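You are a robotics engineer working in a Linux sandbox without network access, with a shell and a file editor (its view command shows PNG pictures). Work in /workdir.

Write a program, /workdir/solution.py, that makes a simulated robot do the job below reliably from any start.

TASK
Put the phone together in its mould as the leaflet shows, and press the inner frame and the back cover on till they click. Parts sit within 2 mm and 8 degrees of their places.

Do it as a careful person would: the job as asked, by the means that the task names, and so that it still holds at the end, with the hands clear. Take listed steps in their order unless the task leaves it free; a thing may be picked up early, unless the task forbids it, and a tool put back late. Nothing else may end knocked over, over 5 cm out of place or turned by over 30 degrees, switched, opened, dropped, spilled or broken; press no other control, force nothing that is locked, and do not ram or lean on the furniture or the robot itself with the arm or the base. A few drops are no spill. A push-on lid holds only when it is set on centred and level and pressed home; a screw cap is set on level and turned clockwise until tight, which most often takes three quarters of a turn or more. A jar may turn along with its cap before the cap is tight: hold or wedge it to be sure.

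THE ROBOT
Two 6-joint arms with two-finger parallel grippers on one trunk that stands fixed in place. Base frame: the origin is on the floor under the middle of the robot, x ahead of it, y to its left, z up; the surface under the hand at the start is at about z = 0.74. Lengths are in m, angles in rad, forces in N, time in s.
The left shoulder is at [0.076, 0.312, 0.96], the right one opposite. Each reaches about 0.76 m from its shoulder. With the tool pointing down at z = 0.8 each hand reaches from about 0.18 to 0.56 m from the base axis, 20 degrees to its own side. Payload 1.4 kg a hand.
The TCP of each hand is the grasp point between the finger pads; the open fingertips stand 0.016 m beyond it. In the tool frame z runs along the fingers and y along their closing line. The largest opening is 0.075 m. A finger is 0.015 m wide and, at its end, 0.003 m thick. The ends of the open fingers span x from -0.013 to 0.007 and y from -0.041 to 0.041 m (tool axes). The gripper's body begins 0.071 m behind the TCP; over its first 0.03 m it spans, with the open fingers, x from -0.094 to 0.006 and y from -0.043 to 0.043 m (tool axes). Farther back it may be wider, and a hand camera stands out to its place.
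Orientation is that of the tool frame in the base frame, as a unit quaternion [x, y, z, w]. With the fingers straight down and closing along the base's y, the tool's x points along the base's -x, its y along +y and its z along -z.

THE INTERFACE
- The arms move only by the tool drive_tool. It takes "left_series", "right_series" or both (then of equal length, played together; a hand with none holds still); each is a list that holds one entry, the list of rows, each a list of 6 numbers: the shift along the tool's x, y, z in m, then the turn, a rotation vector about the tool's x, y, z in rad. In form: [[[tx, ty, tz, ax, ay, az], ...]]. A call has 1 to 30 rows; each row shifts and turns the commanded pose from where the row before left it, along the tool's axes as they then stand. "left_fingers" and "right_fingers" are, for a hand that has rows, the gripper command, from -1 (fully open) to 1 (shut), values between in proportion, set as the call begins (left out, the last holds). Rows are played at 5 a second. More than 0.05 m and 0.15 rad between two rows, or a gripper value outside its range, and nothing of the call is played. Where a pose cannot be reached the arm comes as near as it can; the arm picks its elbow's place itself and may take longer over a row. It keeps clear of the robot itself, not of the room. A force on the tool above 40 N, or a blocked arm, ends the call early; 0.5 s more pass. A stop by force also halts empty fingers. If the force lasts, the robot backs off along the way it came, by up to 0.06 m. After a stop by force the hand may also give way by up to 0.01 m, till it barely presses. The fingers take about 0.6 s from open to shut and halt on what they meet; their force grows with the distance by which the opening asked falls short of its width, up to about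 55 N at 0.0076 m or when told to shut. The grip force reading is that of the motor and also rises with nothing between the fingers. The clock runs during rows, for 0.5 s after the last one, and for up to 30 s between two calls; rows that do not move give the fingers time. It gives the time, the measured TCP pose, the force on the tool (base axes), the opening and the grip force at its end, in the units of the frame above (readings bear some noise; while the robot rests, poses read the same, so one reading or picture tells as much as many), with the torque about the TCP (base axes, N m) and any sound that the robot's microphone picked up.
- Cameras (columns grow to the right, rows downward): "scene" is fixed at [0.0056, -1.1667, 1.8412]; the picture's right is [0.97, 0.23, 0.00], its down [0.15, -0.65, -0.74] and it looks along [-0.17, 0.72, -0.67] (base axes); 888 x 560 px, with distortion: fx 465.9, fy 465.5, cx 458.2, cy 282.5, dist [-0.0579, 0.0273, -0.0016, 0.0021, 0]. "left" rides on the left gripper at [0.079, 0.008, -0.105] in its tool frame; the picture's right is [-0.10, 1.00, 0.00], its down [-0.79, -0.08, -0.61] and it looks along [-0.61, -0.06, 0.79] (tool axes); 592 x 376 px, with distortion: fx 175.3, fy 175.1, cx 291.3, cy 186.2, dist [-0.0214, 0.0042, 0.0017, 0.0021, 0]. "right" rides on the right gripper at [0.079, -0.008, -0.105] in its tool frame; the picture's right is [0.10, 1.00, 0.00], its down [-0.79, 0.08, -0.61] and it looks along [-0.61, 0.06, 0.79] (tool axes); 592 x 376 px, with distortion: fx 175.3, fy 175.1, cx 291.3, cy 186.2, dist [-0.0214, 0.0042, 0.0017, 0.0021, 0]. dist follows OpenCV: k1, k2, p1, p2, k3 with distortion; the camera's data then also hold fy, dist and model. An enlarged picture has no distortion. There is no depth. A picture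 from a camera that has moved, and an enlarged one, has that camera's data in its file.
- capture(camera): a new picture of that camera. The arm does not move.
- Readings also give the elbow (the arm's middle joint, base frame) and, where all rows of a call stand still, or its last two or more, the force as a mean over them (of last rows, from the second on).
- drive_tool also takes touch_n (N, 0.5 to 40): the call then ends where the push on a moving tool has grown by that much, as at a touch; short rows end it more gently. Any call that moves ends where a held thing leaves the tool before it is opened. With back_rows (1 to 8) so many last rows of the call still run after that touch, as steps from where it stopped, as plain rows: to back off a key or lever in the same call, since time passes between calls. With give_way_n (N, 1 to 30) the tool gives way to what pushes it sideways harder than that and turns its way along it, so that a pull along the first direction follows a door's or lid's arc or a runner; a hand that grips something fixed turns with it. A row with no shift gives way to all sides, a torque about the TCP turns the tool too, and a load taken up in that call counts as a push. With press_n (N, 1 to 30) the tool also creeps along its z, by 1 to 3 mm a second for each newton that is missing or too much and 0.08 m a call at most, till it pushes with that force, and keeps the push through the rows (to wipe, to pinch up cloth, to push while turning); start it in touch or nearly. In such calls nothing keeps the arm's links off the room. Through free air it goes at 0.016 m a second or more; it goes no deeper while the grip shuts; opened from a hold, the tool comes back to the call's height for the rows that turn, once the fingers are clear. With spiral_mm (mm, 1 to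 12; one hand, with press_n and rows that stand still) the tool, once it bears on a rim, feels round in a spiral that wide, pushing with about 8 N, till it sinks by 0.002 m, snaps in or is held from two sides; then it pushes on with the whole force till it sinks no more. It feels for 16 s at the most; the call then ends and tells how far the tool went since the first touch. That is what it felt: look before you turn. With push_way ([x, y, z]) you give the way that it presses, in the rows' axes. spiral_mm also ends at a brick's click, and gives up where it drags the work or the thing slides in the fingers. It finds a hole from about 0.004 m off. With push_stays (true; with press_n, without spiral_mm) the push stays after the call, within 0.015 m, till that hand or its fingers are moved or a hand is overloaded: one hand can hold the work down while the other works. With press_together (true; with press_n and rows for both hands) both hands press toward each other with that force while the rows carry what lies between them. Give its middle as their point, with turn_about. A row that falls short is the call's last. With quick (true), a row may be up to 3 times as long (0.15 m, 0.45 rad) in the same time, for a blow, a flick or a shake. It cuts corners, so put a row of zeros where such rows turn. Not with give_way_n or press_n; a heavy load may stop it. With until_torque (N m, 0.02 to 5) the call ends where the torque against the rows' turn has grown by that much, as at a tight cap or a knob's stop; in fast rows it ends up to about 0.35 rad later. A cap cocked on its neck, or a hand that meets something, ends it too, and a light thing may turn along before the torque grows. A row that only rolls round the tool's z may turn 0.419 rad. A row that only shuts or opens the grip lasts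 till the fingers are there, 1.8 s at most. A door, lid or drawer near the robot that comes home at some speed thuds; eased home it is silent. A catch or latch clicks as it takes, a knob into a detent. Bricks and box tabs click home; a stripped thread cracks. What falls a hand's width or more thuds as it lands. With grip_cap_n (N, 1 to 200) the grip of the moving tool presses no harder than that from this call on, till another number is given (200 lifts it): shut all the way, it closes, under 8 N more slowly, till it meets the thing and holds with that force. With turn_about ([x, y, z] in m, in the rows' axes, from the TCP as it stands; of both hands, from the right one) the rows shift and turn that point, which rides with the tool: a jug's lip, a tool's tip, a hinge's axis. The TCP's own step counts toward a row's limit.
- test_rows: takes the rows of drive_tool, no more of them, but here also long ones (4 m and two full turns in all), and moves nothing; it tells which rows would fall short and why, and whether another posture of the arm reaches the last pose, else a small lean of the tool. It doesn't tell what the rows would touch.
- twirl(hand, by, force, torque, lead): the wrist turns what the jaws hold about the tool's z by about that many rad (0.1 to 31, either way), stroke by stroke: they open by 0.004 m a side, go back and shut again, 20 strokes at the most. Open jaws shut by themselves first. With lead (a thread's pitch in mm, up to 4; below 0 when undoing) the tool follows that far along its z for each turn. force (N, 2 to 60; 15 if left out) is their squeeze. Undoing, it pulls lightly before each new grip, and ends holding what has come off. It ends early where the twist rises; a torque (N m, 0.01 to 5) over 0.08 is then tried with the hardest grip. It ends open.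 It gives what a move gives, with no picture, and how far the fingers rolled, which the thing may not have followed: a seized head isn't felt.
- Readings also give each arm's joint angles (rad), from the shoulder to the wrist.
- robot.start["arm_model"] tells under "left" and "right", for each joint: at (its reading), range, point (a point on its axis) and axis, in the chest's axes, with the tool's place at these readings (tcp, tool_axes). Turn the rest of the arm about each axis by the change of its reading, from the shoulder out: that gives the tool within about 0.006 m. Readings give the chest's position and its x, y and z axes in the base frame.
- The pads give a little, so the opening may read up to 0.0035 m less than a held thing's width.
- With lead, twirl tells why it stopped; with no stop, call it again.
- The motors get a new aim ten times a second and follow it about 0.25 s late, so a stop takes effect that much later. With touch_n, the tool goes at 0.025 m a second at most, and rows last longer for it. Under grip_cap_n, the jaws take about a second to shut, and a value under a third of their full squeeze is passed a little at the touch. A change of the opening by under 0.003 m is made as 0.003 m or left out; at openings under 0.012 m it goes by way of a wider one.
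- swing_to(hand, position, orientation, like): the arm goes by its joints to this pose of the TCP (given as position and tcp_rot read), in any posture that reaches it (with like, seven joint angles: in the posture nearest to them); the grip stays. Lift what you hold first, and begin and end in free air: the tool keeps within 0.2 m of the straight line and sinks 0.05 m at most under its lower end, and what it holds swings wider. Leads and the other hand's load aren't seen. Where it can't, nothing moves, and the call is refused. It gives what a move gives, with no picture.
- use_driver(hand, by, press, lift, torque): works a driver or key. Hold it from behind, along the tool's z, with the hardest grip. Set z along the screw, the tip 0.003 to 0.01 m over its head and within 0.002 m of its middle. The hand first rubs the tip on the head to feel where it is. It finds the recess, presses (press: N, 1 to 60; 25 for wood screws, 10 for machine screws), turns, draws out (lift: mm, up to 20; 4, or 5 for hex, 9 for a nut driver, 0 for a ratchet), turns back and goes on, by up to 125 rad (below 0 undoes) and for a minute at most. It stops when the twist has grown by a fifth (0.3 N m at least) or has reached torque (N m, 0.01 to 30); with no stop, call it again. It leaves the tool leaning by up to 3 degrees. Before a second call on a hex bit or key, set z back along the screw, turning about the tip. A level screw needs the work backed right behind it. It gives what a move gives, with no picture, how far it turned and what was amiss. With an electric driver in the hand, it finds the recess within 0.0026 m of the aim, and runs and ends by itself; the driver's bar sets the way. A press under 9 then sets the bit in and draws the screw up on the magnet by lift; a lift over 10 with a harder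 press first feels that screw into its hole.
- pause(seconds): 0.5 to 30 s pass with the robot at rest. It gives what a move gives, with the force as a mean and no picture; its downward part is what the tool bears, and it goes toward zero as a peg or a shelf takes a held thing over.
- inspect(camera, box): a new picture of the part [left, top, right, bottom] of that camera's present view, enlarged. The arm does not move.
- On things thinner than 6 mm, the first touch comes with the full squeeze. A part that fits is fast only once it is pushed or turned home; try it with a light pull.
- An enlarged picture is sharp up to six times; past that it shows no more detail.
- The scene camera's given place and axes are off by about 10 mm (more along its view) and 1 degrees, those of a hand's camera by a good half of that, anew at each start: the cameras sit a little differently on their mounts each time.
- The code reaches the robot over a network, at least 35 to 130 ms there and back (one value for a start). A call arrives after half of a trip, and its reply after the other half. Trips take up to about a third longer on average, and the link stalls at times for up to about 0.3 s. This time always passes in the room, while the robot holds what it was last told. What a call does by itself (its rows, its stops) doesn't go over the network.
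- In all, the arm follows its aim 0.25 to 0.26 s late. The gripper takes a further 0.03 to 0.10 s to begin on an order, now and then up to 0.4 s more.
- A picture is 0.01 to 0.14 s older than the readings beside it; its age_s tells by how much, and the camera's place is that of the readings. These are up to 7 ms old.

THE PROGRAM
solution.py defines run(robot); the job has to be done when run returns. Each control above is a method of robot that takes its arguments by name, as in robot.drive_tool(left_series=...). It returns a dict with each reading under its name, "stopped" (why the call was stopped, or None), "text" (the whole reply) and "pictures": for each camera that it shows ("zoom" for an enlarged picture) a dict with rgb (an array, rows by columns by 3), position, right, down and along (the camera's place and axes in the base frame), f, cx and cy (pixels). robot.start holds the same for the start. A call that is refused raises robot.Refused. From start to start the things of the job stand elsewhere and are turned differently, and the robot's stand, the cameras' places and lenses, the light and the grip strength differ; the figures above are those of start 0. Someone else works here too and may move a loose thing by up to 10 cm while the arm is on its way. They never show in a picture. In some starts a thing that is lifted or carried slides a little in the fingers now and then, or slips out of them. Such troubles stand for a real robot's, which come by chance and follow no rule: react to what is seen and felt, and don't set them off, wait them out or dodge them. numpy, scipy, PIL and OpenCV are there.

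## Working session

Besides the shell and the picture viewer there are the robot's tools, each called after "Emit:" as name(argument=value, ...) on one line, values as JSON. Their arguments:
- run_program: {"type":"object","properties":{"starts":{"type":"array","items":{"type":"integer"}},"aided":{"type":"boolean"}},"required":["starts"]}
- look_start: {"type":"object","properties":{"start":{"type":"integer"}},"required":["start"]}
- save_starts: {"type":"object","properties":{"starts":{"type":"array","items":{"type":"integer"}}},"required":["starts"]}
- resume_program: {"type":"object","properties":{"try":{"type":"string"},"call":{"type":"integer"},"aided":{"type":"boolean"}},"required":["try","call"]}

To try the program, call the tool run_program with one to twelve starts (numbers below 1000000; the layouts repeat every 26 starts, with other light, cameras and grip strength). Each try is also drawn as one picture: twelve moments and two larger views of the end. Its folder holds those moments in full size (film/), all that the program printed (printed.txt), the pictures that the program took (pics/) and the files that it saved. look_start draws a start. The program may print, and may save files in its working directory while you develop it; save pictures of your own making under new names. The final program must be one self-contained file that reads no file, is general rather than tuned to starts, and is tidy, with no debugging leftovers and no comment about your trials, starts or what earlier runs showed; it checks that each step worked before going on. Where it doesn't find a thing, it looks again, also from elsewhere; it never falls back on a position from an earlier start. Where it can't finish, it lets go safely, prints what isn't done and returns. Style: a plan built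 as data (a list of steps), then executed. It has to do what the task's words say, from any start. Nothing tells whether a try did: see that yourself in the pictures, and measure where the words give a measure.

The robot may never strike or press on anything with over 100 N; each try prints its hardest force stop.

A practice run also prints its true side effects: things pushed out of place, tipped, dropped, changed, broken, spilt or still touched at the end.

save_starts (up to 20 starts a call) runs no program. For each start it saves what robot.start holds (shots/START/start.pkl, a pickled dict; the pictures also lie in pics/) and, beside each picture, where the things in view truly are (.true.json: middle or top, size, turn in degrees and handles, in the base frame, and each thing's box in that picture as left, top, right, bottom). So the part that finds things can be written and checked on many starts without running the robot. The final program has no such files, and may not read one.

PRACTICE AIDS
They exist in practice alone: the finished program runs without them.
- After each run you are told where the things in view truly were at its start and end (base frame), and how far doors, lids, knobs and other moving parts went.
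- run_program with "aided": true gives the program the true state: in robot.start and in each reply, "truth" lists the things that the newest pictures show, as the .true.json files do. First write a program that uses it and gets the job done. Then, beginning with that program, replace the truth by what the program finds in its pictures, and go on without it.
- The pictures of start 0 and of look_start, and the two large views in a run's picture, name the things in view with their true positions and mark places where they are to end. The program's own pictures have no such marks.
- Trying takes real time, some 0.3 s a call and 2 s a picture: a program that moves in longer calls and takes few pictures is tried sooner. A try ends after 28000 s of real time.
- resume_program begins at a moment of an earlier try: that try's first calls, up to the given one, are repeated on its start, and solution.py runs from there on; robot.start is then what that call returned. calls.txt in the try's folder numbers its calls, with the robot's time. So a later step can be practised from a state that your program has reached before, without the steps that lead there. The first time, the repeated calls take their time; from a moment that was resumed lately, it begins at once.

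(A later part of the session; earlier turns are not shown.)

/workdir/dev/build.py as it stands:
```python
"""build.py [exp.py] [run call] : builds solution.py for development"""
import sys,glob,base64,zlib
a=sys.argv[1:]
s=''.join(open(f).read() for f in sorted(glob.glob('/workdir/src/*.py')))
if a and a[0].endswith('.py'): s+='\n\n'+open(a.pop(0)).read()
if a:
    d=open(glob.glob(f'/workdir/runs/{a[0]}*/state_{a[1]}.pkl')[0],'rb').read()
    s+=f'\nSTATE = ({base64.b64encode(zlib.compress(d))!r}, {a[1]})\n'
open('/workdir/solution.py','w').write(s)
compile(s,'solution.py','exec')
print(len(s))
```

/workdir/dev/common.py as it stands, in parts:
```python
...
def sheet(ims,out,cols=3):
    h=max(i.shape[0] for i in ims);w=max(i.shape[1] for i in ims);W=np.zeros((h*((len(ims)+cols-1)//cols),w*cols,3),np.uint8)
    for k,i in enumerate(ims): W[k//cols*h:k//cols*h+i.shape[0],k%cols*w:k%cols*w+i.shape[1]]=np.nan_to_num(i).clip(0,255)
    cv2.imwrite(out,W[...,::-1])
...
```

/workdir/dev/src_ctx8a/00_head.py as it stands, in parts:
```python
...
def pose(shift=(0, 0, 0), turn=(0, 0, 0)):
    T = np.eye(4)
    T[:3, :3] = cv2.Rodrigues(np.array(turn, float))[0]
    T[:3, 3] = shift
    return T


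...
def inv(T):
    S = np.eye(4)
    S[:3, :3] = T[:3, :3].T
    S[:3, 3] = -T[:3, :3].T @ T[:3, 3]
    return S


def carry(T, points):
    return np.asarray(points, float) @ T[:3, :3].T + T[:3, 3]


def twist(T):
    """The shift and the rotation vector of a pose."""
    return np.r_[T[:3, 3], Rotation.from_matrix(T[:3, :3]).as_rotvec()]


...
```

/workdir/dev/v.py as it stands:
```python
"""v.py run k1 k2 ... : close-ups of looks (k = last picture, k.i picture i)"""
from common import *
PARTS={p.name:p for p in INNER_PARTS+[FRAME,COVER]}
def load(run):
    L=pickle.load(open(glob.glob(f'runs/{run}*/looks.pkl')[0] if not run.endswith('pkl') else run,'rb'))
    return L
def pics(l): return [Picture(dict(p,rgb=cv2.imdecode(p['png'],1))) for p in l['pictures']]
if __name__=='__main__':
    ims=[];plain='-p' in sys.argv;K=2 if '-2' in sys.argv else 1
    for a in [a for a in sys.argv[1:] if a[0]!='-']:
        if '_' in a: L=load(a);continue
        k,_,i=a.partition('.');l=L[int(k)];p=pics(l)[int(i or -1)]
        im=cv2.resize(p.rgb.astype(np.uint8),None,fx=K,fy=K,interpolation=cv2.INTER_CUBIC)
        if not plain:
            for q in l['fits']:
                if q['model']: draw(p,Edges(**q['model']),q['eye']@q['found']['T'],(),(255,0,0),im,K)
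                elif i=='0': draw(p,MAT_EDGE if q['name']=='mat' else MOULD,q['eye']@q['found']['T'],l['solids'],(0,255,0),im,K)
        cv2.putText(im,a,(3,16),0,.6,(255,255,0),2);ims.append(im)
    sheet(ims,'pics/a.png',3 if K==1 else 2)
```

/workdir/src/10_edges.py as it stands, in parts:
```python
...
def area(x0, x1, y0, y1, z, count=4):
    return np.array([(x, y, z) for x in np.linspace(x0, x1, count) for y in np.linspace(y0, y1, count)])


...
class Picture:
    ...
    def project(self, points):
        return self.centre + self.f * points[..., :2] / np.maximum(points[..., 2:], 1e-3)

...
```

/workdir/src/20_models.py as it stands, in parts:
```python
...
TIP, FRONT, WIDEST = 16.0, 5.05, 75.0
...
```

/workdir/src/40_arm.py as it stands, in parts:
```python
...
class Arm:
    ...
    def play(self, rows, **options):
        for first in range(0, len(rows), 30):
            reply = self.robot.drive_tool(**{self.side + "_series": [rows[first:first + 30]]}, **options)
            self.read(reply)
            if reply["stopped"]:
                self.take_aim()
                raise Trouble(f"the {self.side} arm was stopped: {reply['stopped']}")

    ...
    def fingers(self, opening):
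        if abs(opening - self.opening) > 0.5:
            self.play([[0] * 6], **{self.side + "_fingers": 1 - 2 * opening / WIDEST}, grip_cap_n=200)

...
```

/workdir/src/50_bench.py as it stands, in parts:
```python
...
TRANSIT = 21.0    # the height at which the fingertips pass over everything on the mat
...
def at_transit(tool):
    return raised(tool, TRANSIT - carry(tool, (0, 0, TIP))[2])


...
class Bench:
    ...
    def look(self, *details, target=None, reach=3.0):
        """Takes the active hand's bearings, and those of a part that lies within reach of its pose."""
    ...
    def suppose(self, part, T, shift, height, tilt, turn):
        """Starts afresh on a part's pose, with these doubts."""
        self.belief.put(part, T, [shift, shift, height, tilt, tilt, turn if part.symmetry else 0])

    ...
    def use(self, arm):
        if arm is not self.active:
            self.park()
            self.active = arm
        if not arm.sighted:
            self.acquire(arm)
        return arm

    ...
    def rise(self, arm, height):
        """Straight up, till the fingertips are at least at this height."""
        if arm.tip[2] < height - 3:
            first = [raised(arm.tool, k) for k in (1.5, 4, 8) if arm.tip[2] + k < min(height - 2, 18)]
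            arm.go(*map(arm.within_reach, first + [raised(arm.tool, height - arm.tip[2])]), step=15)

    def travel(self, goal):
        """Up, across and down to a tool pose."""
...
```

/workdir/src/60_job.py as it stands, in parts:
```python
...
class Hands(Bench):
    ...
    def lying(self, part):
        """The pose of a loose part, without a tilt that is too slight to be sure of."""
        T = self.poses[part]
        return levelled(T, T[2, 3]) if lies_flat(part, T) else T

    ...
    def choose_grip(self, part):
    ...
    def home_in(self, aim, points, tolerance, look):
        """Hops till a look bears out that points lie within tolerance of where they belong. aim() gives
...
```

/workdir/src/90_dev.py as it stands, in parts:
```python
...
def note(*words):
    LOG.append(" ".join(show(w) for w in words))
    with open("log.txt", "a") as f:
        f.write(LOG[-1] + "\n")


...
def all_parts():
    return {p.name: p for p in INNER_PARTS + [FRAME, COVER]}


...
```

```bash
cd /workdir; grep -n -A22 "STATE large camera" runs/029_start108/log.txt | cut -c1-220 | head -60; python3 dev/rel.py 029 | cut -c1-200
```

```text
62:STATE large camera 123
63-PICK large camera right spot [0.00 0.00 0.67 0.00 0.00 0.00] roll/pitch [ 0. -0.] elbows (1.98 1.82) cost 5.61 cpu 0.49 c 123
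64-  L21r t218 c129 tip [138.6 -18.7  20. ] d [-1.6  0.8  0.9] all 0.73/448 mat 1.00/181 mou 0.95/127 ++++rul 1.00/35 lar 0.87/73 [140.07 -15.05 -3.20 0.00 0.00 5.68] MOULD MOVED 0.6
65-  L22r t224 c133 tip [140.6 -15.3   0.7] d [-0.7 -0.2 -0.1] all 0.92/507 mat 1.00/167 mou 0.95/121 ++++rul 1.00/33 lar 0.89/75 [140.03 -15.04 -3.20 0.00 0.00 5.67] 
66-  L23r t227 c136 tip [140.2 -14.2  -2.2] d [1.1 0.  0. ] all 0.92/508 mat 0.99/164 mou 0.94/120 ++++rul 1.00/33 lar 0.94/79 [140.01 -15.02 -3.20 0.00 0.00 5.68] 
67-  HOPS 2 first [ 1.3 -0.  -0.6] rms [0.9 0.8 0.3] bias [ 0.  -0.2 -0.2  0.2  0.1 -0. ]
68-  CLOSED at [0.25 0.76 0.35 0.09 0.02 -0.23] opening 13.90 of 15
69-  L24r t231 c140 tip [140.1 -14.1  -2.2] d [-0.2  0.4  0.3] all 0.92/498 mat 0.99/171 mou 0.95/121 +++++rul 1.00/33 lar 0.93/54 [140.68 -14.12 -3.20 0.00 -0.14 5.38] 
70-     held 0.88/53 13.90 [0.11 0.01 -0.27 -0.00 -0.85 0.00] to seat [77.24 -14.91 -5.20 0.00 -0.14 5.36]
71-  IN HAND [-0.56 0.07 0.36 0.05 0.24 0.01]
72-  L25r t236 c144 tip [64.1  1.9 20.4] d [ 1.6 -0.2 -0.8] mou 0.77/548 mat 0.86/37 
73-     held 0.88/53 13.90 [0.12 0.02 -0.27 0.00 -0.70 -0.00] to seat [1.21 1.03 17.39 -0.22 0.06 0.05]
74-  L26r t241 c148 tip [62.3 -0.6  8.7] d [-0.6 -0.2 -0.4] mou 0.83/568 mat 0.84/36 
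75-     held 0.80/48 13.90 [0.18 0.02 -0.28 0.01 -0.36 -0.00] to seat [-0.84 -1.52 5.70 -0.19 0.06 0.16]
76-  L27r t256 c155 tip [62.9  1.2  5.4] d [0.1 0.3 0.2] mou 0.84/562 mat 0.85/35 
77-     held 0.87/52 13.90 [0.10 0.02 -0.32 0.01 -1.50 -0.00] to seat [-0.20 0.24 2.34 0.02 0.07 -0.07]
78-  HOPS 6 first [-0.1 -1.3 -0.4] rms [0.4 0.9 0.6] bias [ 0.1 -0.2 -0.3  0.1  0.2 -0.1]
79-  RELEASE large camera [-0.20 0.24 2.34 0.02 0.07 -0.07] spare 2 c 155
80-  L28r t261 c160 tip [63.  -0.  21.6] d [0.1 0.3 0.2] mou 0.82/577 mat 0.78/40 lar 0.92/77 [63.63 0.65 1.88 -1.49 -0.60 -0.41] 
81-  L29r t264 c163 tip [ 97.1 -59.1  22.3] d [ 0.6  0.3 -0.1] mou 0.82/508 !mat 0.00/0 lar 1.00/84 [63.62 0.70 1.81 -0.86 -0.23 -0.28] 
82-  OFFSET large camera [0.01 -0.35 -0.19 -0.86 -0.23 -0.18] sd z 0.19 c 163
83-STATE small camera 163
84-PICK small camera right spot [0.00 0.00 0.62 0.00 0.00 0.00] roll/pitch [ 0. -0.] elbows (2.03 1.80) cost 5.15 cpu 0.59 c 163
back cover
    104 c790 r q 180 off -59.9 pitch  12 elbow 1.0 spare 2 depth -1.5 rel [ 0.7  0.2] h 5.5 -> [ 0.8  0.2] 
    107 c719 l q   0 off -15.6 pitch  18 elbow 2.0 spare 8 depth -1.5 rel [ 0.1  0.4] h 2.5 -> [ 0.4  0.2] 
    108 c563 r q 180 off  -0.8 pitch   0 elbow 1.5 spare 8 depth -2.6 rel [-0.7  0.4] h 4.4 -> [ 0.2 -0.1] 
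    116 c596 l q   0 off -30.8 pitch  18 elbow 2.0 spare 8 depth -1.4 rel [ 0.3  0.5] h 2.8 -> [ 0.5  0.4] 
battery
    104 c587 l q 180 off  -0.2 pitch   0 elbow 1.6 spare 8 depth  1.6 rel [ 0.1  0.2] h 2.3 -> [-0.1  0.1] 
    107 c612 l q   0 off  -1.2 pitch   0 elbow 1.7 spare 2 depth  0.3 rel [ 0.4  0.3] h 3.2 -> [-0.1  0.4] 
    108 c462 r q 180 off   1.1 pitch   9 elbow 1.6 spare 2 depth  0.8 rel [ 0.1 -0.0] h 2.7 -> [ 0.2 -0.1] 
    113 c572 r q  90 off  -0.2 pitch  33 elbow 1.5 spare 8 depth  1.1 rel [-0.2 -0.1] h 2.4 -> [-1.5  0.1] HUNG
    116 c504 l q   0 off  -0.9 pitch   3 elbow 1.7 spare 2 depth  0.8 rel [-0.2  0.2] h 2.8 -> [ 0.1  0.0] 
    119 c554 l q  90 off  -1.8 pitch  33 elbow 1.6 spare 8 depth  2.9 rel [-0.2  0.2] h 3.0 -> [-3.9  0.4] HUNG
    122 c896 l q  90 off  -1.6 pitch  24 elbow 1.7 spare 8 depth  0.4 rel [-0.1 -0.4] h 2.5 -> [ 0.1 -0.1] 
    124 c612 l q  90 off   0.4 pitch  33 elbow 1.6 spare 8 depth  0.8 rel [-0.2  0.1] h 3.3 -> [-1.2 -0.3] HUNG
charging board
    104 c145 l q   0 off  10.0 pitch   0 elbow 1.4 spare 8 depth -0.6 rel [-0.1 -0.2] h 3.9 -> [ 0.1  0.0] 
    107 c140 l q   0 off   9.5 pitch   0 elbow 1.8 spare 8 depth -0.3 rel [ 0.5  0.5] h 3.9 -> [ 0.0 -0.2] 
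    108 c115 l q  90 off -11.7 pitch   6 elbow 1.2 spare 8 depth  0.4 rel [ 0.1 -0.6] h 2.4 -> [ 0.5  0.3] 
    113 c117 l q  90 off -11.8 pitch  15 elbow 1.1 spare 5 depth  0.2 rel [-0.2  0.3] h 3.4 -> [-2.1 -0.3] HUNG
    116 c110 l q   0 off   9.1 pitch   0 elbow 1.8 spare 8 depth -0.0 rel [ 0.4  0.5] h 4.5 -> [-0.3 -0.2] 
    119 c128 l q  90 off -10.3 pitch   9 elbow 1.1 spare 8 depth  0.9 rel [ 0.5  0.2] h 3.6 -> [ 0.2  0.1] 
    122 c166 l q   0 off   9.7 pitch   0 elbow 1.2 spare 8 depth  0.4 rel [ 0.2  0.2] h 2.8 -> [ 0.1  0.2] 
    124 c102 l q  90 off -11.8 pitch   9 elbow 1.1 spare 5 depth  0.2 rel [-0.4  0.3] h 3.1 -> [-0.4 -1.0] 
earpiece
    104 c381 r q 180 off  -1.9 pitch   6 elbow 1.0 spare 2 depth  1.1 rel [-0.0 -0.4] h 1.8 -> [-0.0 -0.2] 
    107 c338 l q   0 off  -1.3 pitch   9 elbow 1.7 spare 2 depth  0.9 rel [-0.4  0.6] h 3.0 -> [ 0.1  0.2] 
    108 c264 r q 180 off   0.2 pitch   0 elbow 1.8 spare 2 depth  0.3 rel [ 0.4  0.0] h 3.2 -> [ 0.2 -0.3] 
    113 c302 r q 180 off  -0.6 pitch   0 elbow 1.1 spare 2 depth  0.6 rel [ 0.1  0.2] h 3.8 -> [-0.1 -0.3] 
    116 c288 l q   0 off  -1.8 pitch   9 elbow 1.6 spare 2 depth  0.0 rel [-0.1 -0.0] h 4.2 -> [ 0.1  0.2] 
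    119 c307 r q 180 off  -1.8 pitch   9 elbow 1.0 spare 2 depth  0.6 rel [ 0.5  0.2] h 4.0 -> [-0.0  0.1] 
    122 c577 l q   0 off  -2.8 pitch   9 elbow 1.3 spare 2 depth -0.6 rel [ 0.3  0.1] h 4.2 -> [ 0.2  0.4] 
    124 c355 r q 180 off  -1.5 pitch   9 elbow 1.0 spare 2 depth  0.7 rel [ 0.0  0.5] h 2.5 -> [-0.0 -0.2] 
inner frame
    104 c674 l q 180 off  -0.8 pitch   0 elbow 1.6 spare 8 depth  0.3 rel [ 0.5 -0.3] h 4.3 -> [-0.3  0.3] 
    107 c657 l q   0 off   0.4 pitch   0 elbow 1.7 spare 8 depth  0.5 rel [ 0.1 -0.3] h 5.3 -> [-0.4  0.1] 
    108 c511 l q   0 off  -0.5 pitch  15 elbow 1.1 spare 8 depth  0.6 rel [ 0.4 -0.3] h 4.7 -> [-0.1 -0.2] 
    113 c770 l q 180 off  48.0 pitch   0 elbow 1.2 spare 2 depth  1.0 rel [-0.5  0.6] h 7.8 -> [-0.6  0.4] 
    116 c549 l q   0 off   0.1 pitch   0 elbow 1.6 spare 8 depth  0.2 rel [ 0.4 -0.6] h 4.5 -> [-0.4  0.2] 
    119 c643 l q 180 off  45.6 pitch   0 elbow 1.4 spare 8 depth  0.8 rel [ 0.4  0.3] h 4.4 -> [-0.6  0.4] 
    122 c967 l q 180 off   0.2 pitch   0 elbow 1.5 spare 8 depth -0.3 rel [-0.3 -0.6] h 5.6 -> [-0.3  0.5] 
    124 c718 l q 180 off  31.7 pitch   0 elbow 1.3 spare 8 depth  2.0 rel [ 0.0  0.4] h 3.7 -> [ 0.1  0.3] 
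large camera
    104 c203 r q 180 off  -1.0 pitch  15 elbow 0.9 spare 2 depth  1.2 rel [-0.6 -0.0] h 2.3 -> [-1.0  0.3] HUNG
    107 c188 l q   0 off  -0.1 pitch   6 elbow 1.5 spare 2 depth -1.2 rel [-0.4 -0.3] h 5.3 -> [ 0.1 -0.3] 
    108 c155 r q   0 off  -0.6 pitch   0 elbow 1.8 spare 2 depth  1.0 rel [-0.2  0.2] h 2.3 -> [ 0.0 -0.3] 
    113 c212 r q   0 off  -0.1 pitch   0 elbow 1.1 spare 2 depth  0.8 rel [ 0.5 -0.5] h 2.8 -> [ 0.1 -0.3] 
    116 c151 l q   0 off  -1.9 pitch   9 elbow 1.4 spare 2 depth  0.0 rel [-0.2  0.1] h 4.1 -> [-1.9 -0.3] HUNG
    119 c200 r q 180 off  -0.9 pitch  21 elbow 0.9 spare 2 depth  1.1 rel [ 0.1  0.2] h 1.9 -> [-0.1  0.8] 
    122 c223 l q   0 off  -0.8 pitch  18 elbow 1.1 spare 2 depth  0.7 rel [-0.6 -0.0] h 3.4 -> [ 0.3 -0.3] 
    124 c169 r q 180 off  -1.0 pitch  21 elbow 0.8 spare 2 depth  1.0 rel [-0.2  0.1] h 1.8 -> [-1.1  2.1] HUNG
    124 c265 r q 180 off  -0.7 pitch  21 elbow 0.8 spare 2 depth  0.1 rel [-0.1  0.1] h 2.3 -> [-0.0  0.3] 
logic board
    104 c81 l q  90 off  -1.0 pitch   9 elbow 1.3 spare 2 depth  0.3 rel [ 0.2  0.5] h 2.8 -> [-0.3  0.4] 
    107 c82 l q  90 off  -0.4 pitch   0 elbow 1.6 spare 2 depth -0.2 rel [ 0.4  0.3] h 3.0 -> [ 0.2  0.2] 
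    108 c72 r q  90 off   0.5 pitch   0 elbow 1.6 spare 8 depth  0.6 rel [-0.4 -0.5] h 2.8 -> [-0.0  0.0] 
    113 c75 r q  90 off  -1.2 pitch   9 elbow 1.1 spare 8 depth  0.3 rel [-0.1  0.5] h 2.0 -> [-0.2 -0.1] 
    116 c66 l q  90 off  -0.5 pitch   3 elbow 1.5 spare 2 depth  0.1 rel [-0.3 -0.2] h 3.1 -> [ 0.1  0.1] 
    119 c89 r q  90 off  -0.6 pitch  15 elbow 1.0 spare 8 depth  0.5 rel [-0.1  0.1] h 1.9 -> [ 0.2 -0.0] 
    122 c76 l q  90 off   0.5 pitch  12 elbow 1.3 spare 2 depth -0.2 rel [ 0.4 -0.3] h 4.1 -> [-0.3 -0.0] 
    124 c66 r q  90 off  -1.0 pitch  18 elbow 1.1 spare 2 depth  0.2 rel [ 0.4 -0.1] h 3.1 -> [ 0.1 -0.2] 
loudspeaker
    104 c509 l q   0 off   9.0 pitch   9 elbow 1.7 spare 2 depth  1.0 rel [-0.5 -0.5] h 3.3 -> [ 0.1 -0.4] 
    107 c569 l q   0 off   9.6 pitch   9 elbow 2.1 spare 8 depth  0.3 rel [ 0.0 -0.6] h 3.6 -> [-0.1  0.2] 
    108 c422 l q   0 off   8.7 pitch   9 elbow 1.3 spare 2 depth  0.3 rel [-0.3  0.1] h 4.7 -> [ 0.1  0.3] 
    113 c483 l q   0 off  11.1 pitch   9 elbow 1.0 spare 8 depth -0.2 rel [ 0.1  0.1] h 4.1 -> [ 0.1 -0.0] 
    116 c468 l q   0 off   9.9 pitch   9 elbow 2.0 spare 8 depth  0.2 rel [-0.1  0.5] h 3.3 -> [-0.2  0.1] 
    119 c498 l q   0 off   9.7 pitch   9 elbow 1.3 spare 2 depth  1.1 rel [ 0.2 -0.2] h 2.1 -> [ 0.1 -0.4] 
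    122 c769 l q   0 off   9.5 pitch   9 elbow 1.6 spare 5 depth  0.4 rel [ 0.1 -0.6] h 4.9 -> [-0.0  0.1] 
    124 c524 l q   0 off   9.2 pitch   9 elbow 1.3 spare 2 depth  0.5 rel [ 0.6 -0.3] h 3.6 -> [ 0.6 -0.2] 
motor
    104 c474 l q  90 off  -1.7 pitch   3 elbow 1.4 spare 2 depth -0.3 rel [ 0.1 -0.5] h 3.4 -> [ 0.2 -0.1] 
    107 c424 l q  90 off  -2.3 pitch   0 elbow 1.9 spare 8 depth  0.2 rel [ 0.1 -0.2] h 2.5 -> [-1.8 -0.2] HUNG
    107 c525 l q  90 off   0.5 pitch   0 elbow 1.9 spare 8 depth  1.7 rel [-0.1 -0.3] h 1.3 -> [-0.1 -0.0] 
    108 c355 l q  90 off   0.1 pitch   6 elbow 1.2 spare 8 depth  0.9 rel [-0.1 -0.5] h 3.7 -> [ 0.2 -2.4] HUNG
    113 c434 l q  90 off   2.2 pitch  15 elbow 1.1 spare 8 depth  0.6 rel [-0.6  0.4] h 2.4 -> [ 0.4  0.1] 
    116 c393 l q  90 off  -1.0 pitch   0 elbow 1.8 spare 8 depth  0.6 rel [-0.4  0.0] h 2.2 -> [ 0.1  0.2] 
    119 c461 l q  90 off  -0.5 pitch   9 elbow 1.2 spare 8 depth  1.5 rel [ 0.2  0.4] h 2.4 -> [ 0.2 -0.4] 
    122 c715 l q  90 off   0.8 pitch   6 elbow 1.4 spare 8 depth  0.4 rel [-0.1 -0.4] h 3.3 -> [ 0.2  0.4] 
    124 c482 l q  90 off  -0.9 pitch   9 elbow 1.2 spare 8 depth  1.3 rel [-0.5 -0.1] h 2.6 -> [-0.2  0.1] 
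selfie camera
    104 c423 r q 180 off  -1.9 pitch   9 elbow 1.0 spare 2 depth  0.2 rel [ 0.2 -0.1] h 3.3 -> [ 0.6 -0.2] 
    107 c384 l q   0 off  -1.2 pitch  12 elbow 1.7 spare 2 depth  0.2 rel [ 0.4 -0.1] h 2.9 -> [ 0.1 -0.3] 
    108 c306 r q   0 off   0.5 pitch   3 elbow 1.9 spare 2 depth -0.2 rel [-0.2  0.3] h 2.7 -> [-0.1  0.3] 
    113 c353 r q   0 off  -1.3 pitch   0 elbow 1.4 spare 2 depth  0.8 rel [ 0.2  0.2] h 3.0 -> [ 0.0  0.2] 
    116 c331 l q   0 off  -2.5 pitch  15 elbow 1.6 spare 2 depth  0.1 rel [-0.1  0.2] h 2.4 -> [-1.2  0.0] HUNG
    119 c380 r q 180 off  -0.9 pitch  12 elbow 0.9 spare 2 depth -0.3 rel [-0.5 -0.8] h 3.2 -> [-1.0 -2.1] HUNG
    122 c670 l q   0 off  -1.3 pitch  18 elbow 1.3 spare 2 depth -3.1 rel [ 0.4 -0.5] h 5.9 -> [ 0.9  0.3] 
    124 c404 r q 180 off  -2.8 pitch  15 elbow 0.9 spare 2 depth  0.2 rel [-0.4  0.1] h 2.8 -> [-2.1  0.0] HUNG
small camera
    104 c278 r q  90 off  -1.7 pitch  18 elbow 1.0 spare 2 depth  1.0 rel [ 0.4  0.1] h 2.1 -> [-1.9  0.3] HUNG
    107 c246 l q   0 off  -1.2 pitch  15 elbow 1.7 spare 8 depth  3.4 rel [-0.1  0.5] h 2.6 -> [-1.7 -0.3] HUNG
    108 c199 r q   0 off  -1.1 pitch   0 elbow 1.8 spare 2 depth  0.6 rel [-0.1 -0.5] h 3.0 -> [-1.5 -0.1] HUNG
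    113 c258 r q   0 off  -1.0 pitch   0 elbow 1.1 spare 2 depth  0.7 rel [ 0.3  0.1] h 3.0 -> [ 0.3  0.0] 
    116 c233 l q   0 off  -0.5 pitch  18 elbow 1.7 spare 2 depth  0.8 rel [-0.3  0.4] h 2.0 -> [ 0.3  0.1] 
    119 c252 r q  90 off  -2.0 pitch  21 elbow 0.9 spare 2 depth  0.5 rel [ 0.3 -0.3] h 1.9 -> [ 0.1  0.3] 
    122 c279 l q  90 off  -3.4 pitch  27 elbow 1.5 spare 2 depth  0.4 rel [-0.0  0.4] h 2.4 -> [ 9.0 -9.0] HUNG
    124 c312 r q  90 off   0.1 pitch  24 elbow 1.0 spare 2 depth  0.8 rel [-0.2  0.1] h 3.0 -> [ 0.4  0.3] 
```

```bash
cd /workdir; python3 dev/v.py 029_start108 32 33 34 38 -2; cat dev/common.py | head -50
```

```text
import glob,pickle,sys,time,os
os.chdir('/workdir')
import numpy as np
np.set_printoptions(precision=2,suppress=True,linewidth=220)
def source(upto=89): return ''.join(open(f).read() for f in sorted(glob.glob('/workdir/src/*.py')) if int(f.split('/')[-1][:2])<=upto)
exec(compile(source(),'src','exec'),globals())
def read_cam(c): return from_axes([c['right'],c['down'],c['along']],1000*np.array(c['position']))
def loadex(path,pre=''):
    V={}
    log,mv=pickle.load(open(path,'rb'))
    for tag,P,r in log:
        c=r['pictures']['zoom'];c['reply']={k:v for k,v in r.items() if k not in('pictures','text')}
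        V.setdefault(pre+tag,[]).append(c)
    return V
def draw(p,model,T,solids=(),col=(255,0,0),im=None,k=2):
    if im is None: im=cv2.resize(p.rgb.astype(np.uint8),None,fx=k,fy=k,interpolation=cv2.INTER_CUBIC)
    P=carry(T,model.seen_from(inv(T)[:3,3]));P=P[~hidden(P,np.zeros(3),solids)&p.shows(P)]
    for u in p.project(P):
        cv2.circle(im,tuple(np.rint(((u+.5)*k-.5)*16).astype(int).tolist()),14,col,-1,cv2.LINE_AA,4)
    return im
def sheet(ims,out,cols=3):
    h=max(i.shape[0] for i in ims);w=max(i.shape[1] for i in ims);W=np.zeros((h*((len(ims)+cols-1)//cols),w*cols,3),np.uint8)
    for k,i in enumerate(ims): W[k//cols*h:k//cols*h+i.shape[0],k%cols*w:k%cols*w+i.shape[1]]=np.nan_to_num(i).clip(0,255)
    cv2.imwrite(out,W[...,::-1])
D6=np.array([1,1,1,1/DEG,1/DEG,1/DEG])
```

```bash
cd /workdir; grep -A22 "STATE small camera" runs/029_start108/log.txt | cut -c1-200 | head -24
```

```text
STATE small camera 163
PICK small camera right spot [0.00 0.00 0.62 0.00 0.00 0.00] roll/pitch [ 0. -0.] elbows (2.03 1.80) cost 5.15 cpu 0.59 c 163
  L30r t269 c167 tip [197.5 -15.8  21.5] d [-2.1  0.3  0.6] all 0.80/311 mat 0.87/146 mou 1.00/23 +-+rul 1.00/25 sma 0.79/63 [200.02 -14.87 -3.20 0.00 0.00 -1.75] 
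  L31r t274 c171 tip [199.5 -14.2   1.4] d [-0.4  0.3  0.2] all 0.87/323 mat 0.90/144 +++rul 1.00/24 sma 0.88/70 [200.11 -14.95 -3.20 0.00 0.00 -1.57] 
  L32r t278 c174 tip [200.6 -15.4  -2.6] d [-0.3 -0.4 -0.4] all 0.91/334 mat 0.92/143 +++rul 1.00/24 sma 0.82/66 [200.13 -14.97 -3.20 0.00 0.00 -1.50] 
  HOPS 2 first [-0.1  0.3 -0.1] rms [0.7 0.1 0.4] bias [ 0.  -0.3 -0.1 -0.1  0.2 -0.1]
  CLOSED at [0.44 -0.42 0.02 -0.21 0.07 -0.04] opening 10.00 of 11
  L33r t283 c178 tip [200.5 -15.5  -2.6] d [ 0.3 -0.   0.1] all 0.91/307 mat 0.89/141 +++rul 1.00/24 sma 0.80/44 [201.60 -15.61 -3.20 -0.00 0.06 -0.94] 
     held 0.84/47 10.00 [-0.18 -0.01 0.20 -0.00 0.61 -0.00] to seat [156.86 -16.30 -5.20 -0.00 0.06 -0.82]
  IN HAND [-1.12 0.12 -0.01 -0.16 -0.02 -0.55]
  L34r t289 c182 tip [45.9  1.1 19.5] d [ 0.9  0.2 -0.7] mou 0.80/631 !mat 0.48/33 
     held 0.82/46 10.00 [-0.06 -0.00 0.04 0.00 -0.23 -0.00] to seat [2.26 0.01 16.88 -0.29 0.10 -0.10]
  L35r t294 c186 tip [43.4  1.   9.9] d [ 0.1 -0.3 -0.4] mou 0.85/614 mat 0.73/47 
     held 0.75/42 10.00 [0.15 0.00 -0.09 -0.00 -0.04 -0.00] to seat [-0.25 -0.41 7.25 -0.22 -0.12 -0.04]
  L36r t297 c189 tip [44.4  1.4  4.4] d [ 0.5  0.  -0.2] mou 0.87/601 mat 0.74/46 
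     held 0.71/40 10.00 [0.15 0.00 -0.13 0.00 -0.31 -0.00] to seat [0.72 -0.17 1.80 -0.03 0.08 -0.13]
  L37r t312 c196 tip [43.3  2.   5. ] d [-0.2  0.6  0.1] mou 0.86/594 mat 0.71/46 
     held 0.75/42 10.00 [0.13 0.00 -0.16 0.00 -0.75 -0.00] to seat [-0.60 0.40 2.40 0.10 0.23 -0.02]
  L38r t315 c199 tip [44.   1.3  5.6] d [-0.2 -0.3 -0.1] mou 0.85/593 mat 0.74/46 
     held 0.73/41 10.00 [0.12 0.00 -0.14 0.00 -0.72 -0.00] to seat [-0.07 -0.54 2.96 -0.20 -0.10 0.05]
  HOPS 8 first [-0.3  0.2  1.1] rms [0.5 0.4 0.4] bias [ 0.1 -0.2 -0.1 -0.   0.2 -0. ]
  RELEASE small camera [-0.07 -0.54 2.96 -0.20 -0.10 0.05] spare 2 c 199
  L39r t321 c204 tip [43.4  2.4 21.6] d [0.9 0.5 0.3] mou 0.84/658 !mat 0.67/50 sma 0.90/72 [44.52 1.52 1.60 -0.18 9.23 -1.12] 
```

View /workdir/pics/a.png

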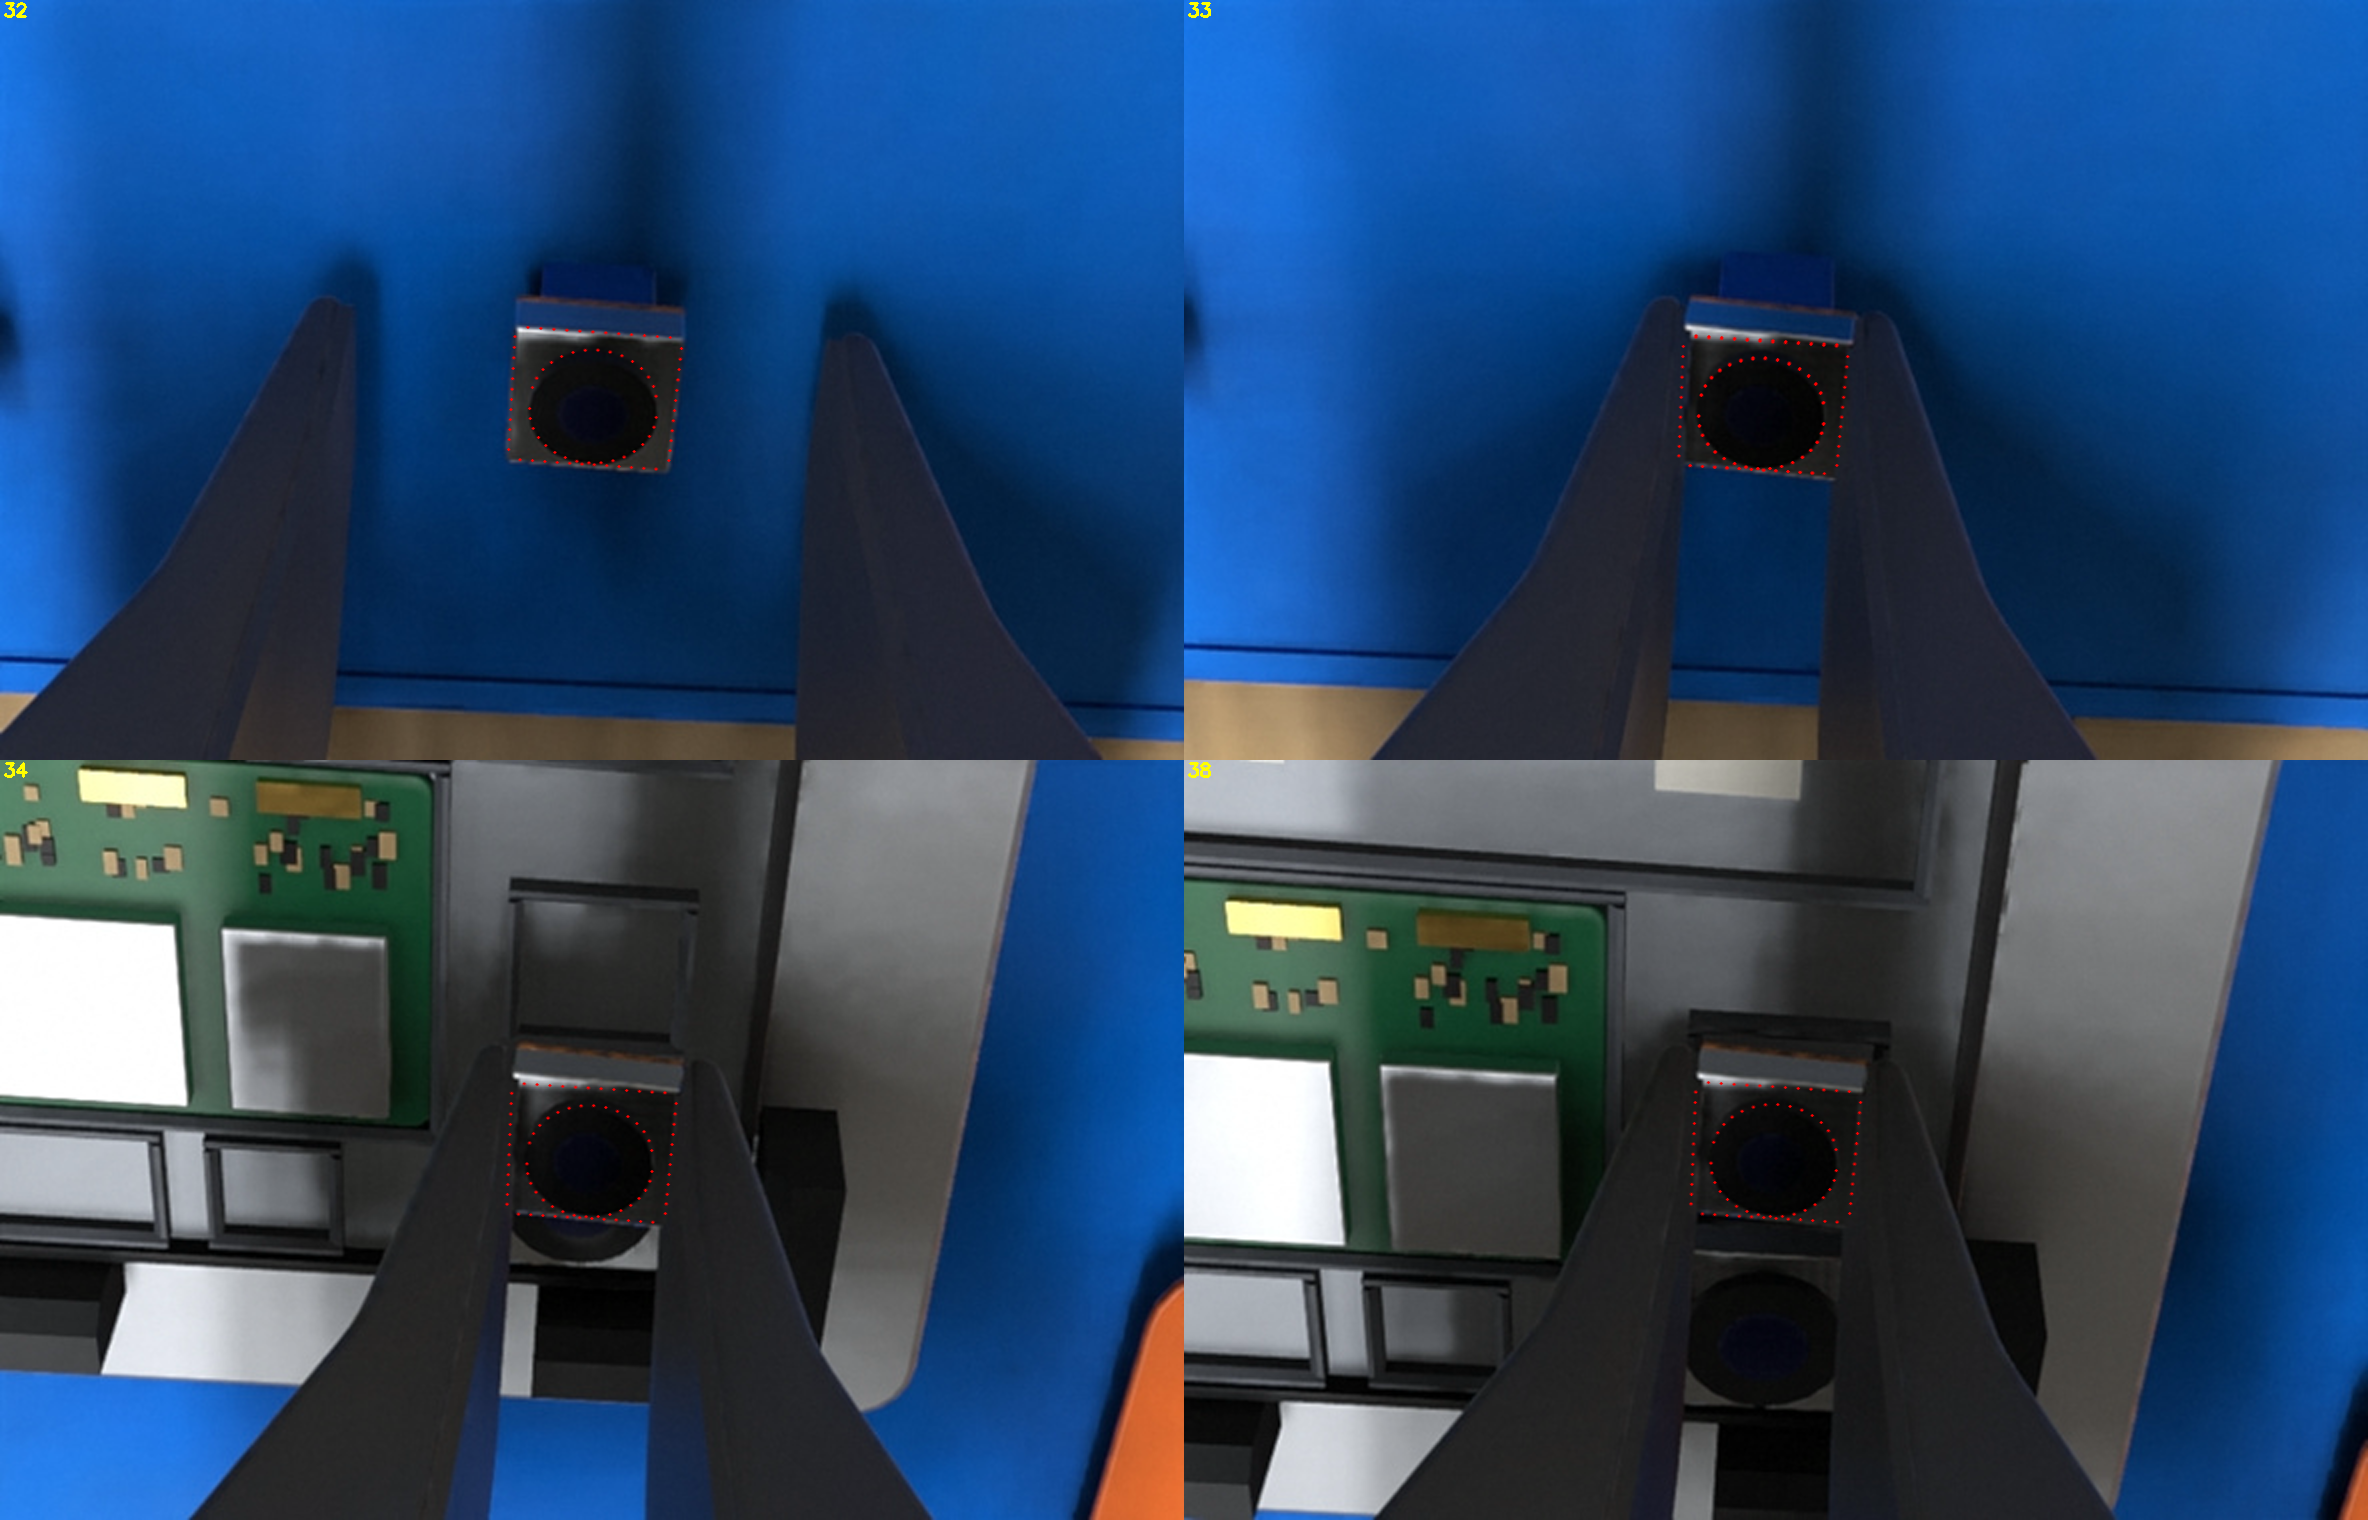

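```bash
cd /workdir; cat exp/touch.py | head -40; ls exp; cat > exp/squeeze.py <<'EOF'
def EXPERIMENT(self):
    part = all_parts()["small camera"]
    grip = self.choose_grip(part)
    arm, tips = self.use(grip.arm), inv(grip.tool) @ grip.spot
    for dx, dz, forces in ((0, 0, (2, 4, 6, 12, 25)), (0, -1.5, (6, 25)), (0, 1.2, (6, 25)), (3, 0, (6, 25)), (-3, 0, (6, 25)), (0, 0, (25,))):
        note("VARIANT", dx, dz, forces)
        spot = grip.spot @ pose((dx, 0, dz))
        self.travel(at_transit(self.lying(part) @ grip.tool))
        arm.fingers(grip.width + 14)
        self.look(target=part, reach=5)
        self.home_in(lambda: (self.lying(part) @ spot, tips), area(-3, 3, -grip.width / 2, grip.width / 2, 0, 2),
                     (1.1 + grip.width / 50, 0.8 + grip.width / 100, 0.5), lambda: self.look(target=part))
        T = self.lying(part)
        note("   at", twist(inv(T @ grip.spot) @ arm.tool @ tips))
        box = carry(T, part.box(5))
        for force in forces:
            arm.play([[0] * 6], **{arm.side + "_fingers": 1}, grip_cap_n=force)
            note("   force", force, "opening", arm.opening)
            self.suppose(part, T, 1, 0.05, 0.01, 0.04)
            self.look(target=part)
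        arm.fingers(grip.width + 8)
        self.suppose(part, T, 1, 0.0, 0.0, 0.04)
        note("   opened")
        self.look(target=part)
        self.rise(arm, TRANSIT)
EOF
python3 dev/build.py exp/squeeze.py 029_start108 163
```

```text
def plain_run(robot):
    h = Hands(robot)
    for arm in h.arms:
        h.active = arm
        h.park()
    h.take_stock()
    for arm in h.arms:
        s = 1 if arm.side == "right" else -1
        h.use(arm)
        for name, point, yaw in (("floor", carry(h.mould, (-8, 0, FLOOR)), np.pi / 2), ("mat", (140 * s, -45, MAT), np.pi / 2 + s * 1.2), ("floor", carry(h.mould, (-8, 0, FLOOR)), np.pi / 2 + s * np.pi / 2)):
            try:
                T = flat(*point, yaw) @ leaning(0)
                if arm.strain(raised(T, 12)) > 20:
                    note("SKIP", name); continue
                h.travel(at_transit(T))
                arm.fingers(10 if name == "mat" else 12)
                h.look()
                arm.go(raised(T, 8), step=7)
                arm.hop(raised(T, 3))
                h.look()
                arm.go(raised(T, -1), step=1.5, free=False)
                start, frame = arm.q, arm.errors.frame()
                S, slopes = arm.chain.with_slopes(start)
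                force = frame[:3, :3] @ (0, 0, -5)
                aim = start + slopes.T @ np.r_[force, 0, 0, 0] / arm.STIFFNESS
                z0 = arm.tip[2]
                arm.drive(np.r_[np.linspace(start, aim, 5)[1:], [aim, aim]] + arm.bias)
                z1 = arm.tip[2]
                h.look()
                low = carry(arm.tool, finger_points(arm.opening, arm.opening))[:, 2].min()
                note("TOUCH", arm.side, name, "before", z0 - point[2], "pushed", z1 - point[2], "seen", arm.tip[2] - point[2], "lowest", low - point[2])
                arm.drive(np.linspace(aim, start, 6)[1:] + arm.bias)
                h.rise(arm, TRANSIT)
            except Trouble:
                h.rise(arm, TRANSIT)
    h.park()
e1.py
e2.py
e3.py
e4.py
e5.py
e6.py
touch.py
172072
```

Emit:
resume_program(try="029_start108", call=163, aided=true)

```text
start 108: the program ran to its end; ended at 423 s after 146 calls; force stops 0; side effects: none; picture: runs/030_start108/film.png
truly, at the start (base frame, m): green logic board middle [0.338, -0.215, 0.752], turned -87.0 degrees; yellow charging board middle [0.338, 0.075, 0.752], turned -94.0 degrees; large rear camera middle [0.398, -0.205, 0.753], turned -84.0 degrees; small rear camera middle [0.398, -0.265, 0.753], turned -92.0 degrees; tiny selfie camera middle [0.353, -0.27, 0.752], turned -87.0 degrees; earpiece middle [0.313, -0.27, 0.752], turned -94.0 degrees; loudspeaker middle [0.338, 0.135, 0.752], turned -84.0 degrees; vibration motor middle [0.398, 0.075, 0.752], turned -92.0 degrees; slim battery middle [0.501, -0.065, 0.752], turned -87.0 degrees; dark blue inner frame middle [0.498, 0.083, 0.752], turned -90.0 degrees; orange back cover middle [0.498, -0.213, 0.752], turned -90.0 degrees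; stripped phone chassis middle [0.393, -0.065, 0.755], turned -90.0 degrees; aluminium phone mould middle [0.393, -0.065, 0.753], turned -90.0 degrees; blue parts mat middle [0.413, -0.065, 0.745], turned -90.0 degrees
truly, at the end (base frame, m): yellow charging board middle [0.41, -0.005, 0.758], turned -90.0 degrees; large rear camera middle [0.413, -0.128, 0.758], turned -90.0 degrees; small rear camera middle [0.399, -0.265, 0.753], turned -98.0 degrees; tiny selfie camera middle [0.353, -0.27, 0.752], turned -87.0 degrees; earpiece middle [0.313, -0.27, 0.752], turned -94.0 degrees; loudspeaker middle [0.338, 0.135, 0.752], turned -84.0 degrees; vibration motor middle [0.398, 0.075, 0.752], turned -92.0 degrees; slim battery middle [0.501, -0.065, 0.752], turned -87.0 degrees; dark blue inner frame middle [0.498, 0.083, 0.752], turned -90.0 degrees; orange back cover middle [0.498, -0.213, 0.752], turned -90.0 degrees; stripped phone chassis middle [0.393, -0.065, 0.755], turned -90.0 degrees; aluminium phone mould middle [0.393, -0.065, 0.753], turned -90.0 degrees; blue parts mat middle [0.413, -0.065, 0.745], turned -90.0 degrees; phone leaflet middle [0.677, 0.061, 0.873], turned -93.0 degrees
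```

```bash
cd /workdir; grep -v "AIM\|HOPS" runs/030_start108/log.txt | sed 's/all .*rul [0-9.\/]*//' | cut -c1-160 | grep -A1 "VARIANT\|force\|opened\|   at" | grep -v "^--"
```

```text
VARIANT 0 0 (2 4 6 12 25)
  L0r t269 c167 tip [197.2 -16.   21.3] d [-2.3  0.1  0.6]  sma 0.86/69 [199.99 -14.86 -3.20 0.00 0.00 -1.80] 
   at [0.03 -0.49 -0.26 -0.01 -0.06 -0.13]
   force 2 opening 10.70
  L4r t286 c181 tip [200.  -15.4  -2.8] d [ 0.9 -0.2 -0. ]  sma 0.77/43 [201.16 -15.40 -3.20 0.02 -0.01 -1.77] 
   force 4 opening 10.70
  L5r t287 c184 tip [200.1 -15.4  -2.8] d [0.1 0.  0. ]  sma 0.82/46 [201.33 -15.42 -3.20 0.02 0.01 -1.73] 
   force 6 opening 10.70
  L6r t289 c187 tip [200.  -15.4  -2.8] d [-0.  0.  0.]  sma 0.80/45 [201.32 -15.40 -3.20 0.02 0.00 -1.74] 
   force 12 opening 10.00
  L7r t291 c190 tip [200.1 -15.4  -2.7] d [-0.2 -0.1 -0.1]  sma 0.80/44 [201.42 -15.42 -3.20 -0.01 0.03 -1.25] 
   force 25 opening 10.00
  L8r t292 c193 tip [200.  -15.3  -2.7] d [-0.   0.1  0. ]  sma 0.80/44 [201.41 -15.35 -3.20 -0.01 0.05 -1.23] 
   opened
  L9r t294 c196 tip [200.1 -15.3  -2.7] d [ 0.4 -0.   0. ]  sma 0.93/74 [200.59 -15.21 -3.20 0.00 0.00 -2.69] 
VARIANT 0 -1.50 (6 25)
  L10r t299 c201 tip [199.7 -14.4  22.2] d [-0.9 -0.  -0. ]  sma 0.93/74 [200.61 -15.18 -3.20 0.00 0.00 -2.69] 
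   at [0.10 0.58 -1.02 0.13 -0.07 -0.10]
   force 6 opening 10.90
  L13r t318 c214 tip [200.8 -14.6  -3.5] d [-0.1  0.2  0.1]  !sma 0.66/37 [202.44 -14.48 -3.19 -0.03 -0.00 -2.67] sma 0.77/43 [202.53 -14.46 -3.20 -0.04 0.00 -1
   force 25 opening 10.00
  L14r t320 c217 tip [200.8 -14.6  -3.5] d [-0.1  0.  -0. ]  !sma 0.57/30 [202.05 -14.39 -3.20 -0.04 0.04 -2.60] sma 0.75/40 [202.53 -14.39 -3.20 -0.03 -0.01 -2
   opened
  L15r t322 c220 tip [200.8 -14.6  -3.5] d [-0.1 -0.1 -0.1]  sma 0.94/75 [200.93 -14.73 -3.20 0.00 0.00 -4.54] 
VARIANT 0 1.20 (6 25)
  L16r t327 c225 tip [200.7 -13.4  23.5] d [0.4 0.5 0.2]  sma 0.93/74 [200.89 -14.67 -3.20 0.00 0.00 -4.52] 
   at [0.55 0.14 1.48 -0.13 -0.14 0.03]
   force 6 opening 10.00
  L19r t344 c237 tip [201.6 -13.9  -1. ] d [-0.3  0.1  0.1]  sma 0.85/44 [201.52 -13.94 -3.20 -0.01 -0.00 -4.79] 
   force 25 opening 10.00
  L20r t345 c240 tip [201.5 -13.9  -1. ] d [-0.1  0.  -0. ]  sma 0.85/44 [201.42 -13.89 -3.20 -0.01 -0.00 -4.86] 
   opened
  L21r t347 c243 tip [201.5 -13.9  -1. ] d [-0.1 -0.  -0.1]  sma 0.90/72 [200.97 -13.84 -3.20 0.00 0.00 -5.31] 
VARIANT 3 0 (6 25)
  L22r t352 c248 tip [201.8 -14.5  21. ] d [ 0.1 -0.   0.2]  sma 0.91/73 [200.99 -13.83 -3.20 0.00 0.00 -5.45] 
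   at [3.24 0.12 -0.17 -0.00 -0.11 -0.13]
   force 6 opening 10.50
  L25r t364 c258 tip [204.3 -14.1  -2.7] d [-0.1  0.1  0.1]  sma 0.90/54 [202.13 -13.65 -3.20 -0.03 0.01 -4.94] 
   force 25 opening 10.00
  L26r t366 c261 tip [204.2 -14.2  -2.7] d [ 0.1 -0.1 -0.2]  sma 0.90/53 [202.00 -13.74 -3.20 -0.03 0.01 -4.98] 
   opened
  L27r t367 c264 tip [204.3 -14.2  -2.7] d [-0.   0.1  0. ]  sma 0.95/76 [201.11 -13.99 -3.20 0.00 0.00 -6.44] 
VARIANT -3 0 (6 25)
  L28r t373 c269 tip [201.5 -13.   20.8] d [-0.7 -0.1  0. ]  sma 0.97/78 [201.02 -13.96 -3.20 0.00 0.00 -6.49] 
   at [-3.35 -0.14 0.02 -0.04 0.10 -0.03]
   force 6 opening 10.00
  L31r t390 c281 tip [197.7 -13.8  -2.6] d [ 0.1 -0.   0. ]  sma 0.88/49 [201.28 -14.23 -3.20 -0.00 -0.05 -6.31] 
   force 25 opening 10.00
  L32r t392 c284 tip [197.7 -13.9  -2.6] d [0. 0. 0.]  sma 0.85/46 [201.28 -14.27 -3.20 -0.01 -0.03 -6.18] 
   opened
  L33r t393 c287 tip [197.7 -13.9  -2.5] d [0.2 0.  0.1]  sma 0.88/70 [200.83 -14.16 -3.20 0.00 0.00 -7.44] 
VARIANT 0 0 (25)
  L34r t399 c292 tip [200.7 -14.2  20.7] d [-0.   0.1 -0. ]  sma 0.95/76 [200.83 -14.16 -3.20 0.00 0.00 -7.27] 
   at [0.21 -0.37 -0.10 -0.05 -0.09 0.14]
   force 25 opening 10.00
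  L37r t418 c305 tip [200.8 -14.5  -2.6] d [ 0.5 -0.2  0.1]  sma 0.89/49 [201.12 -14.50 -3.20 -0.00 0.11 -7.09] 
   opened
  L38r t420 c308 tip [200.9 -14.5  -2.6] d [-0.1 -0.   0. ]  sma 0.90/72 [200.44 -14.43 -3.20 0.00 0.00 -8.50] 
```

```bash
cd /workdir; cat > dev/crop.py <<'EOF'
"""crop.py run half k1 k2 ...: crops round the tool tips, all registered in the camera frame"""
from v import *
L=load(sys.argv[1]);half=float(sys.argv[2]);ims=[]
for a in sys.argv[3:]:
    if a[0]=='-':continue
    l=L[int(a)];p=pics(l)[-1]
    c=carry(inv(l['mount']),(0,0,TIP-2))
    n=400;g=(np.arange(n)-n/2)/n*2*half
    X,Y=np.meshgrid(g,g)
    P=np.dstack([c[0]+X,c[1]+Y+half*.1,np.full_like(X,c[2])])
    im=cv2.remap(p.rgb,p.project(P).astype(np.float32),None,cv2.INTER_CUBIC)
    im=(255*(im.clip(0,255)/255)**.6).astype(np.uint8).copy()
    for y in range(0,n,40): im[y,::4]=(255,255,0)
    cv2.putText(im,a,(3,16),0,.6,(255,255,0),2);ims.append(im)
sheet(ims,'pics/a.png',5)
EOF
python3 dev/crop.py 030_start108 12 3 4 7 8 9 12 13 14 15 18 19 20 21 24 25 26 27 30 31 33
```

```text
(no output)
```

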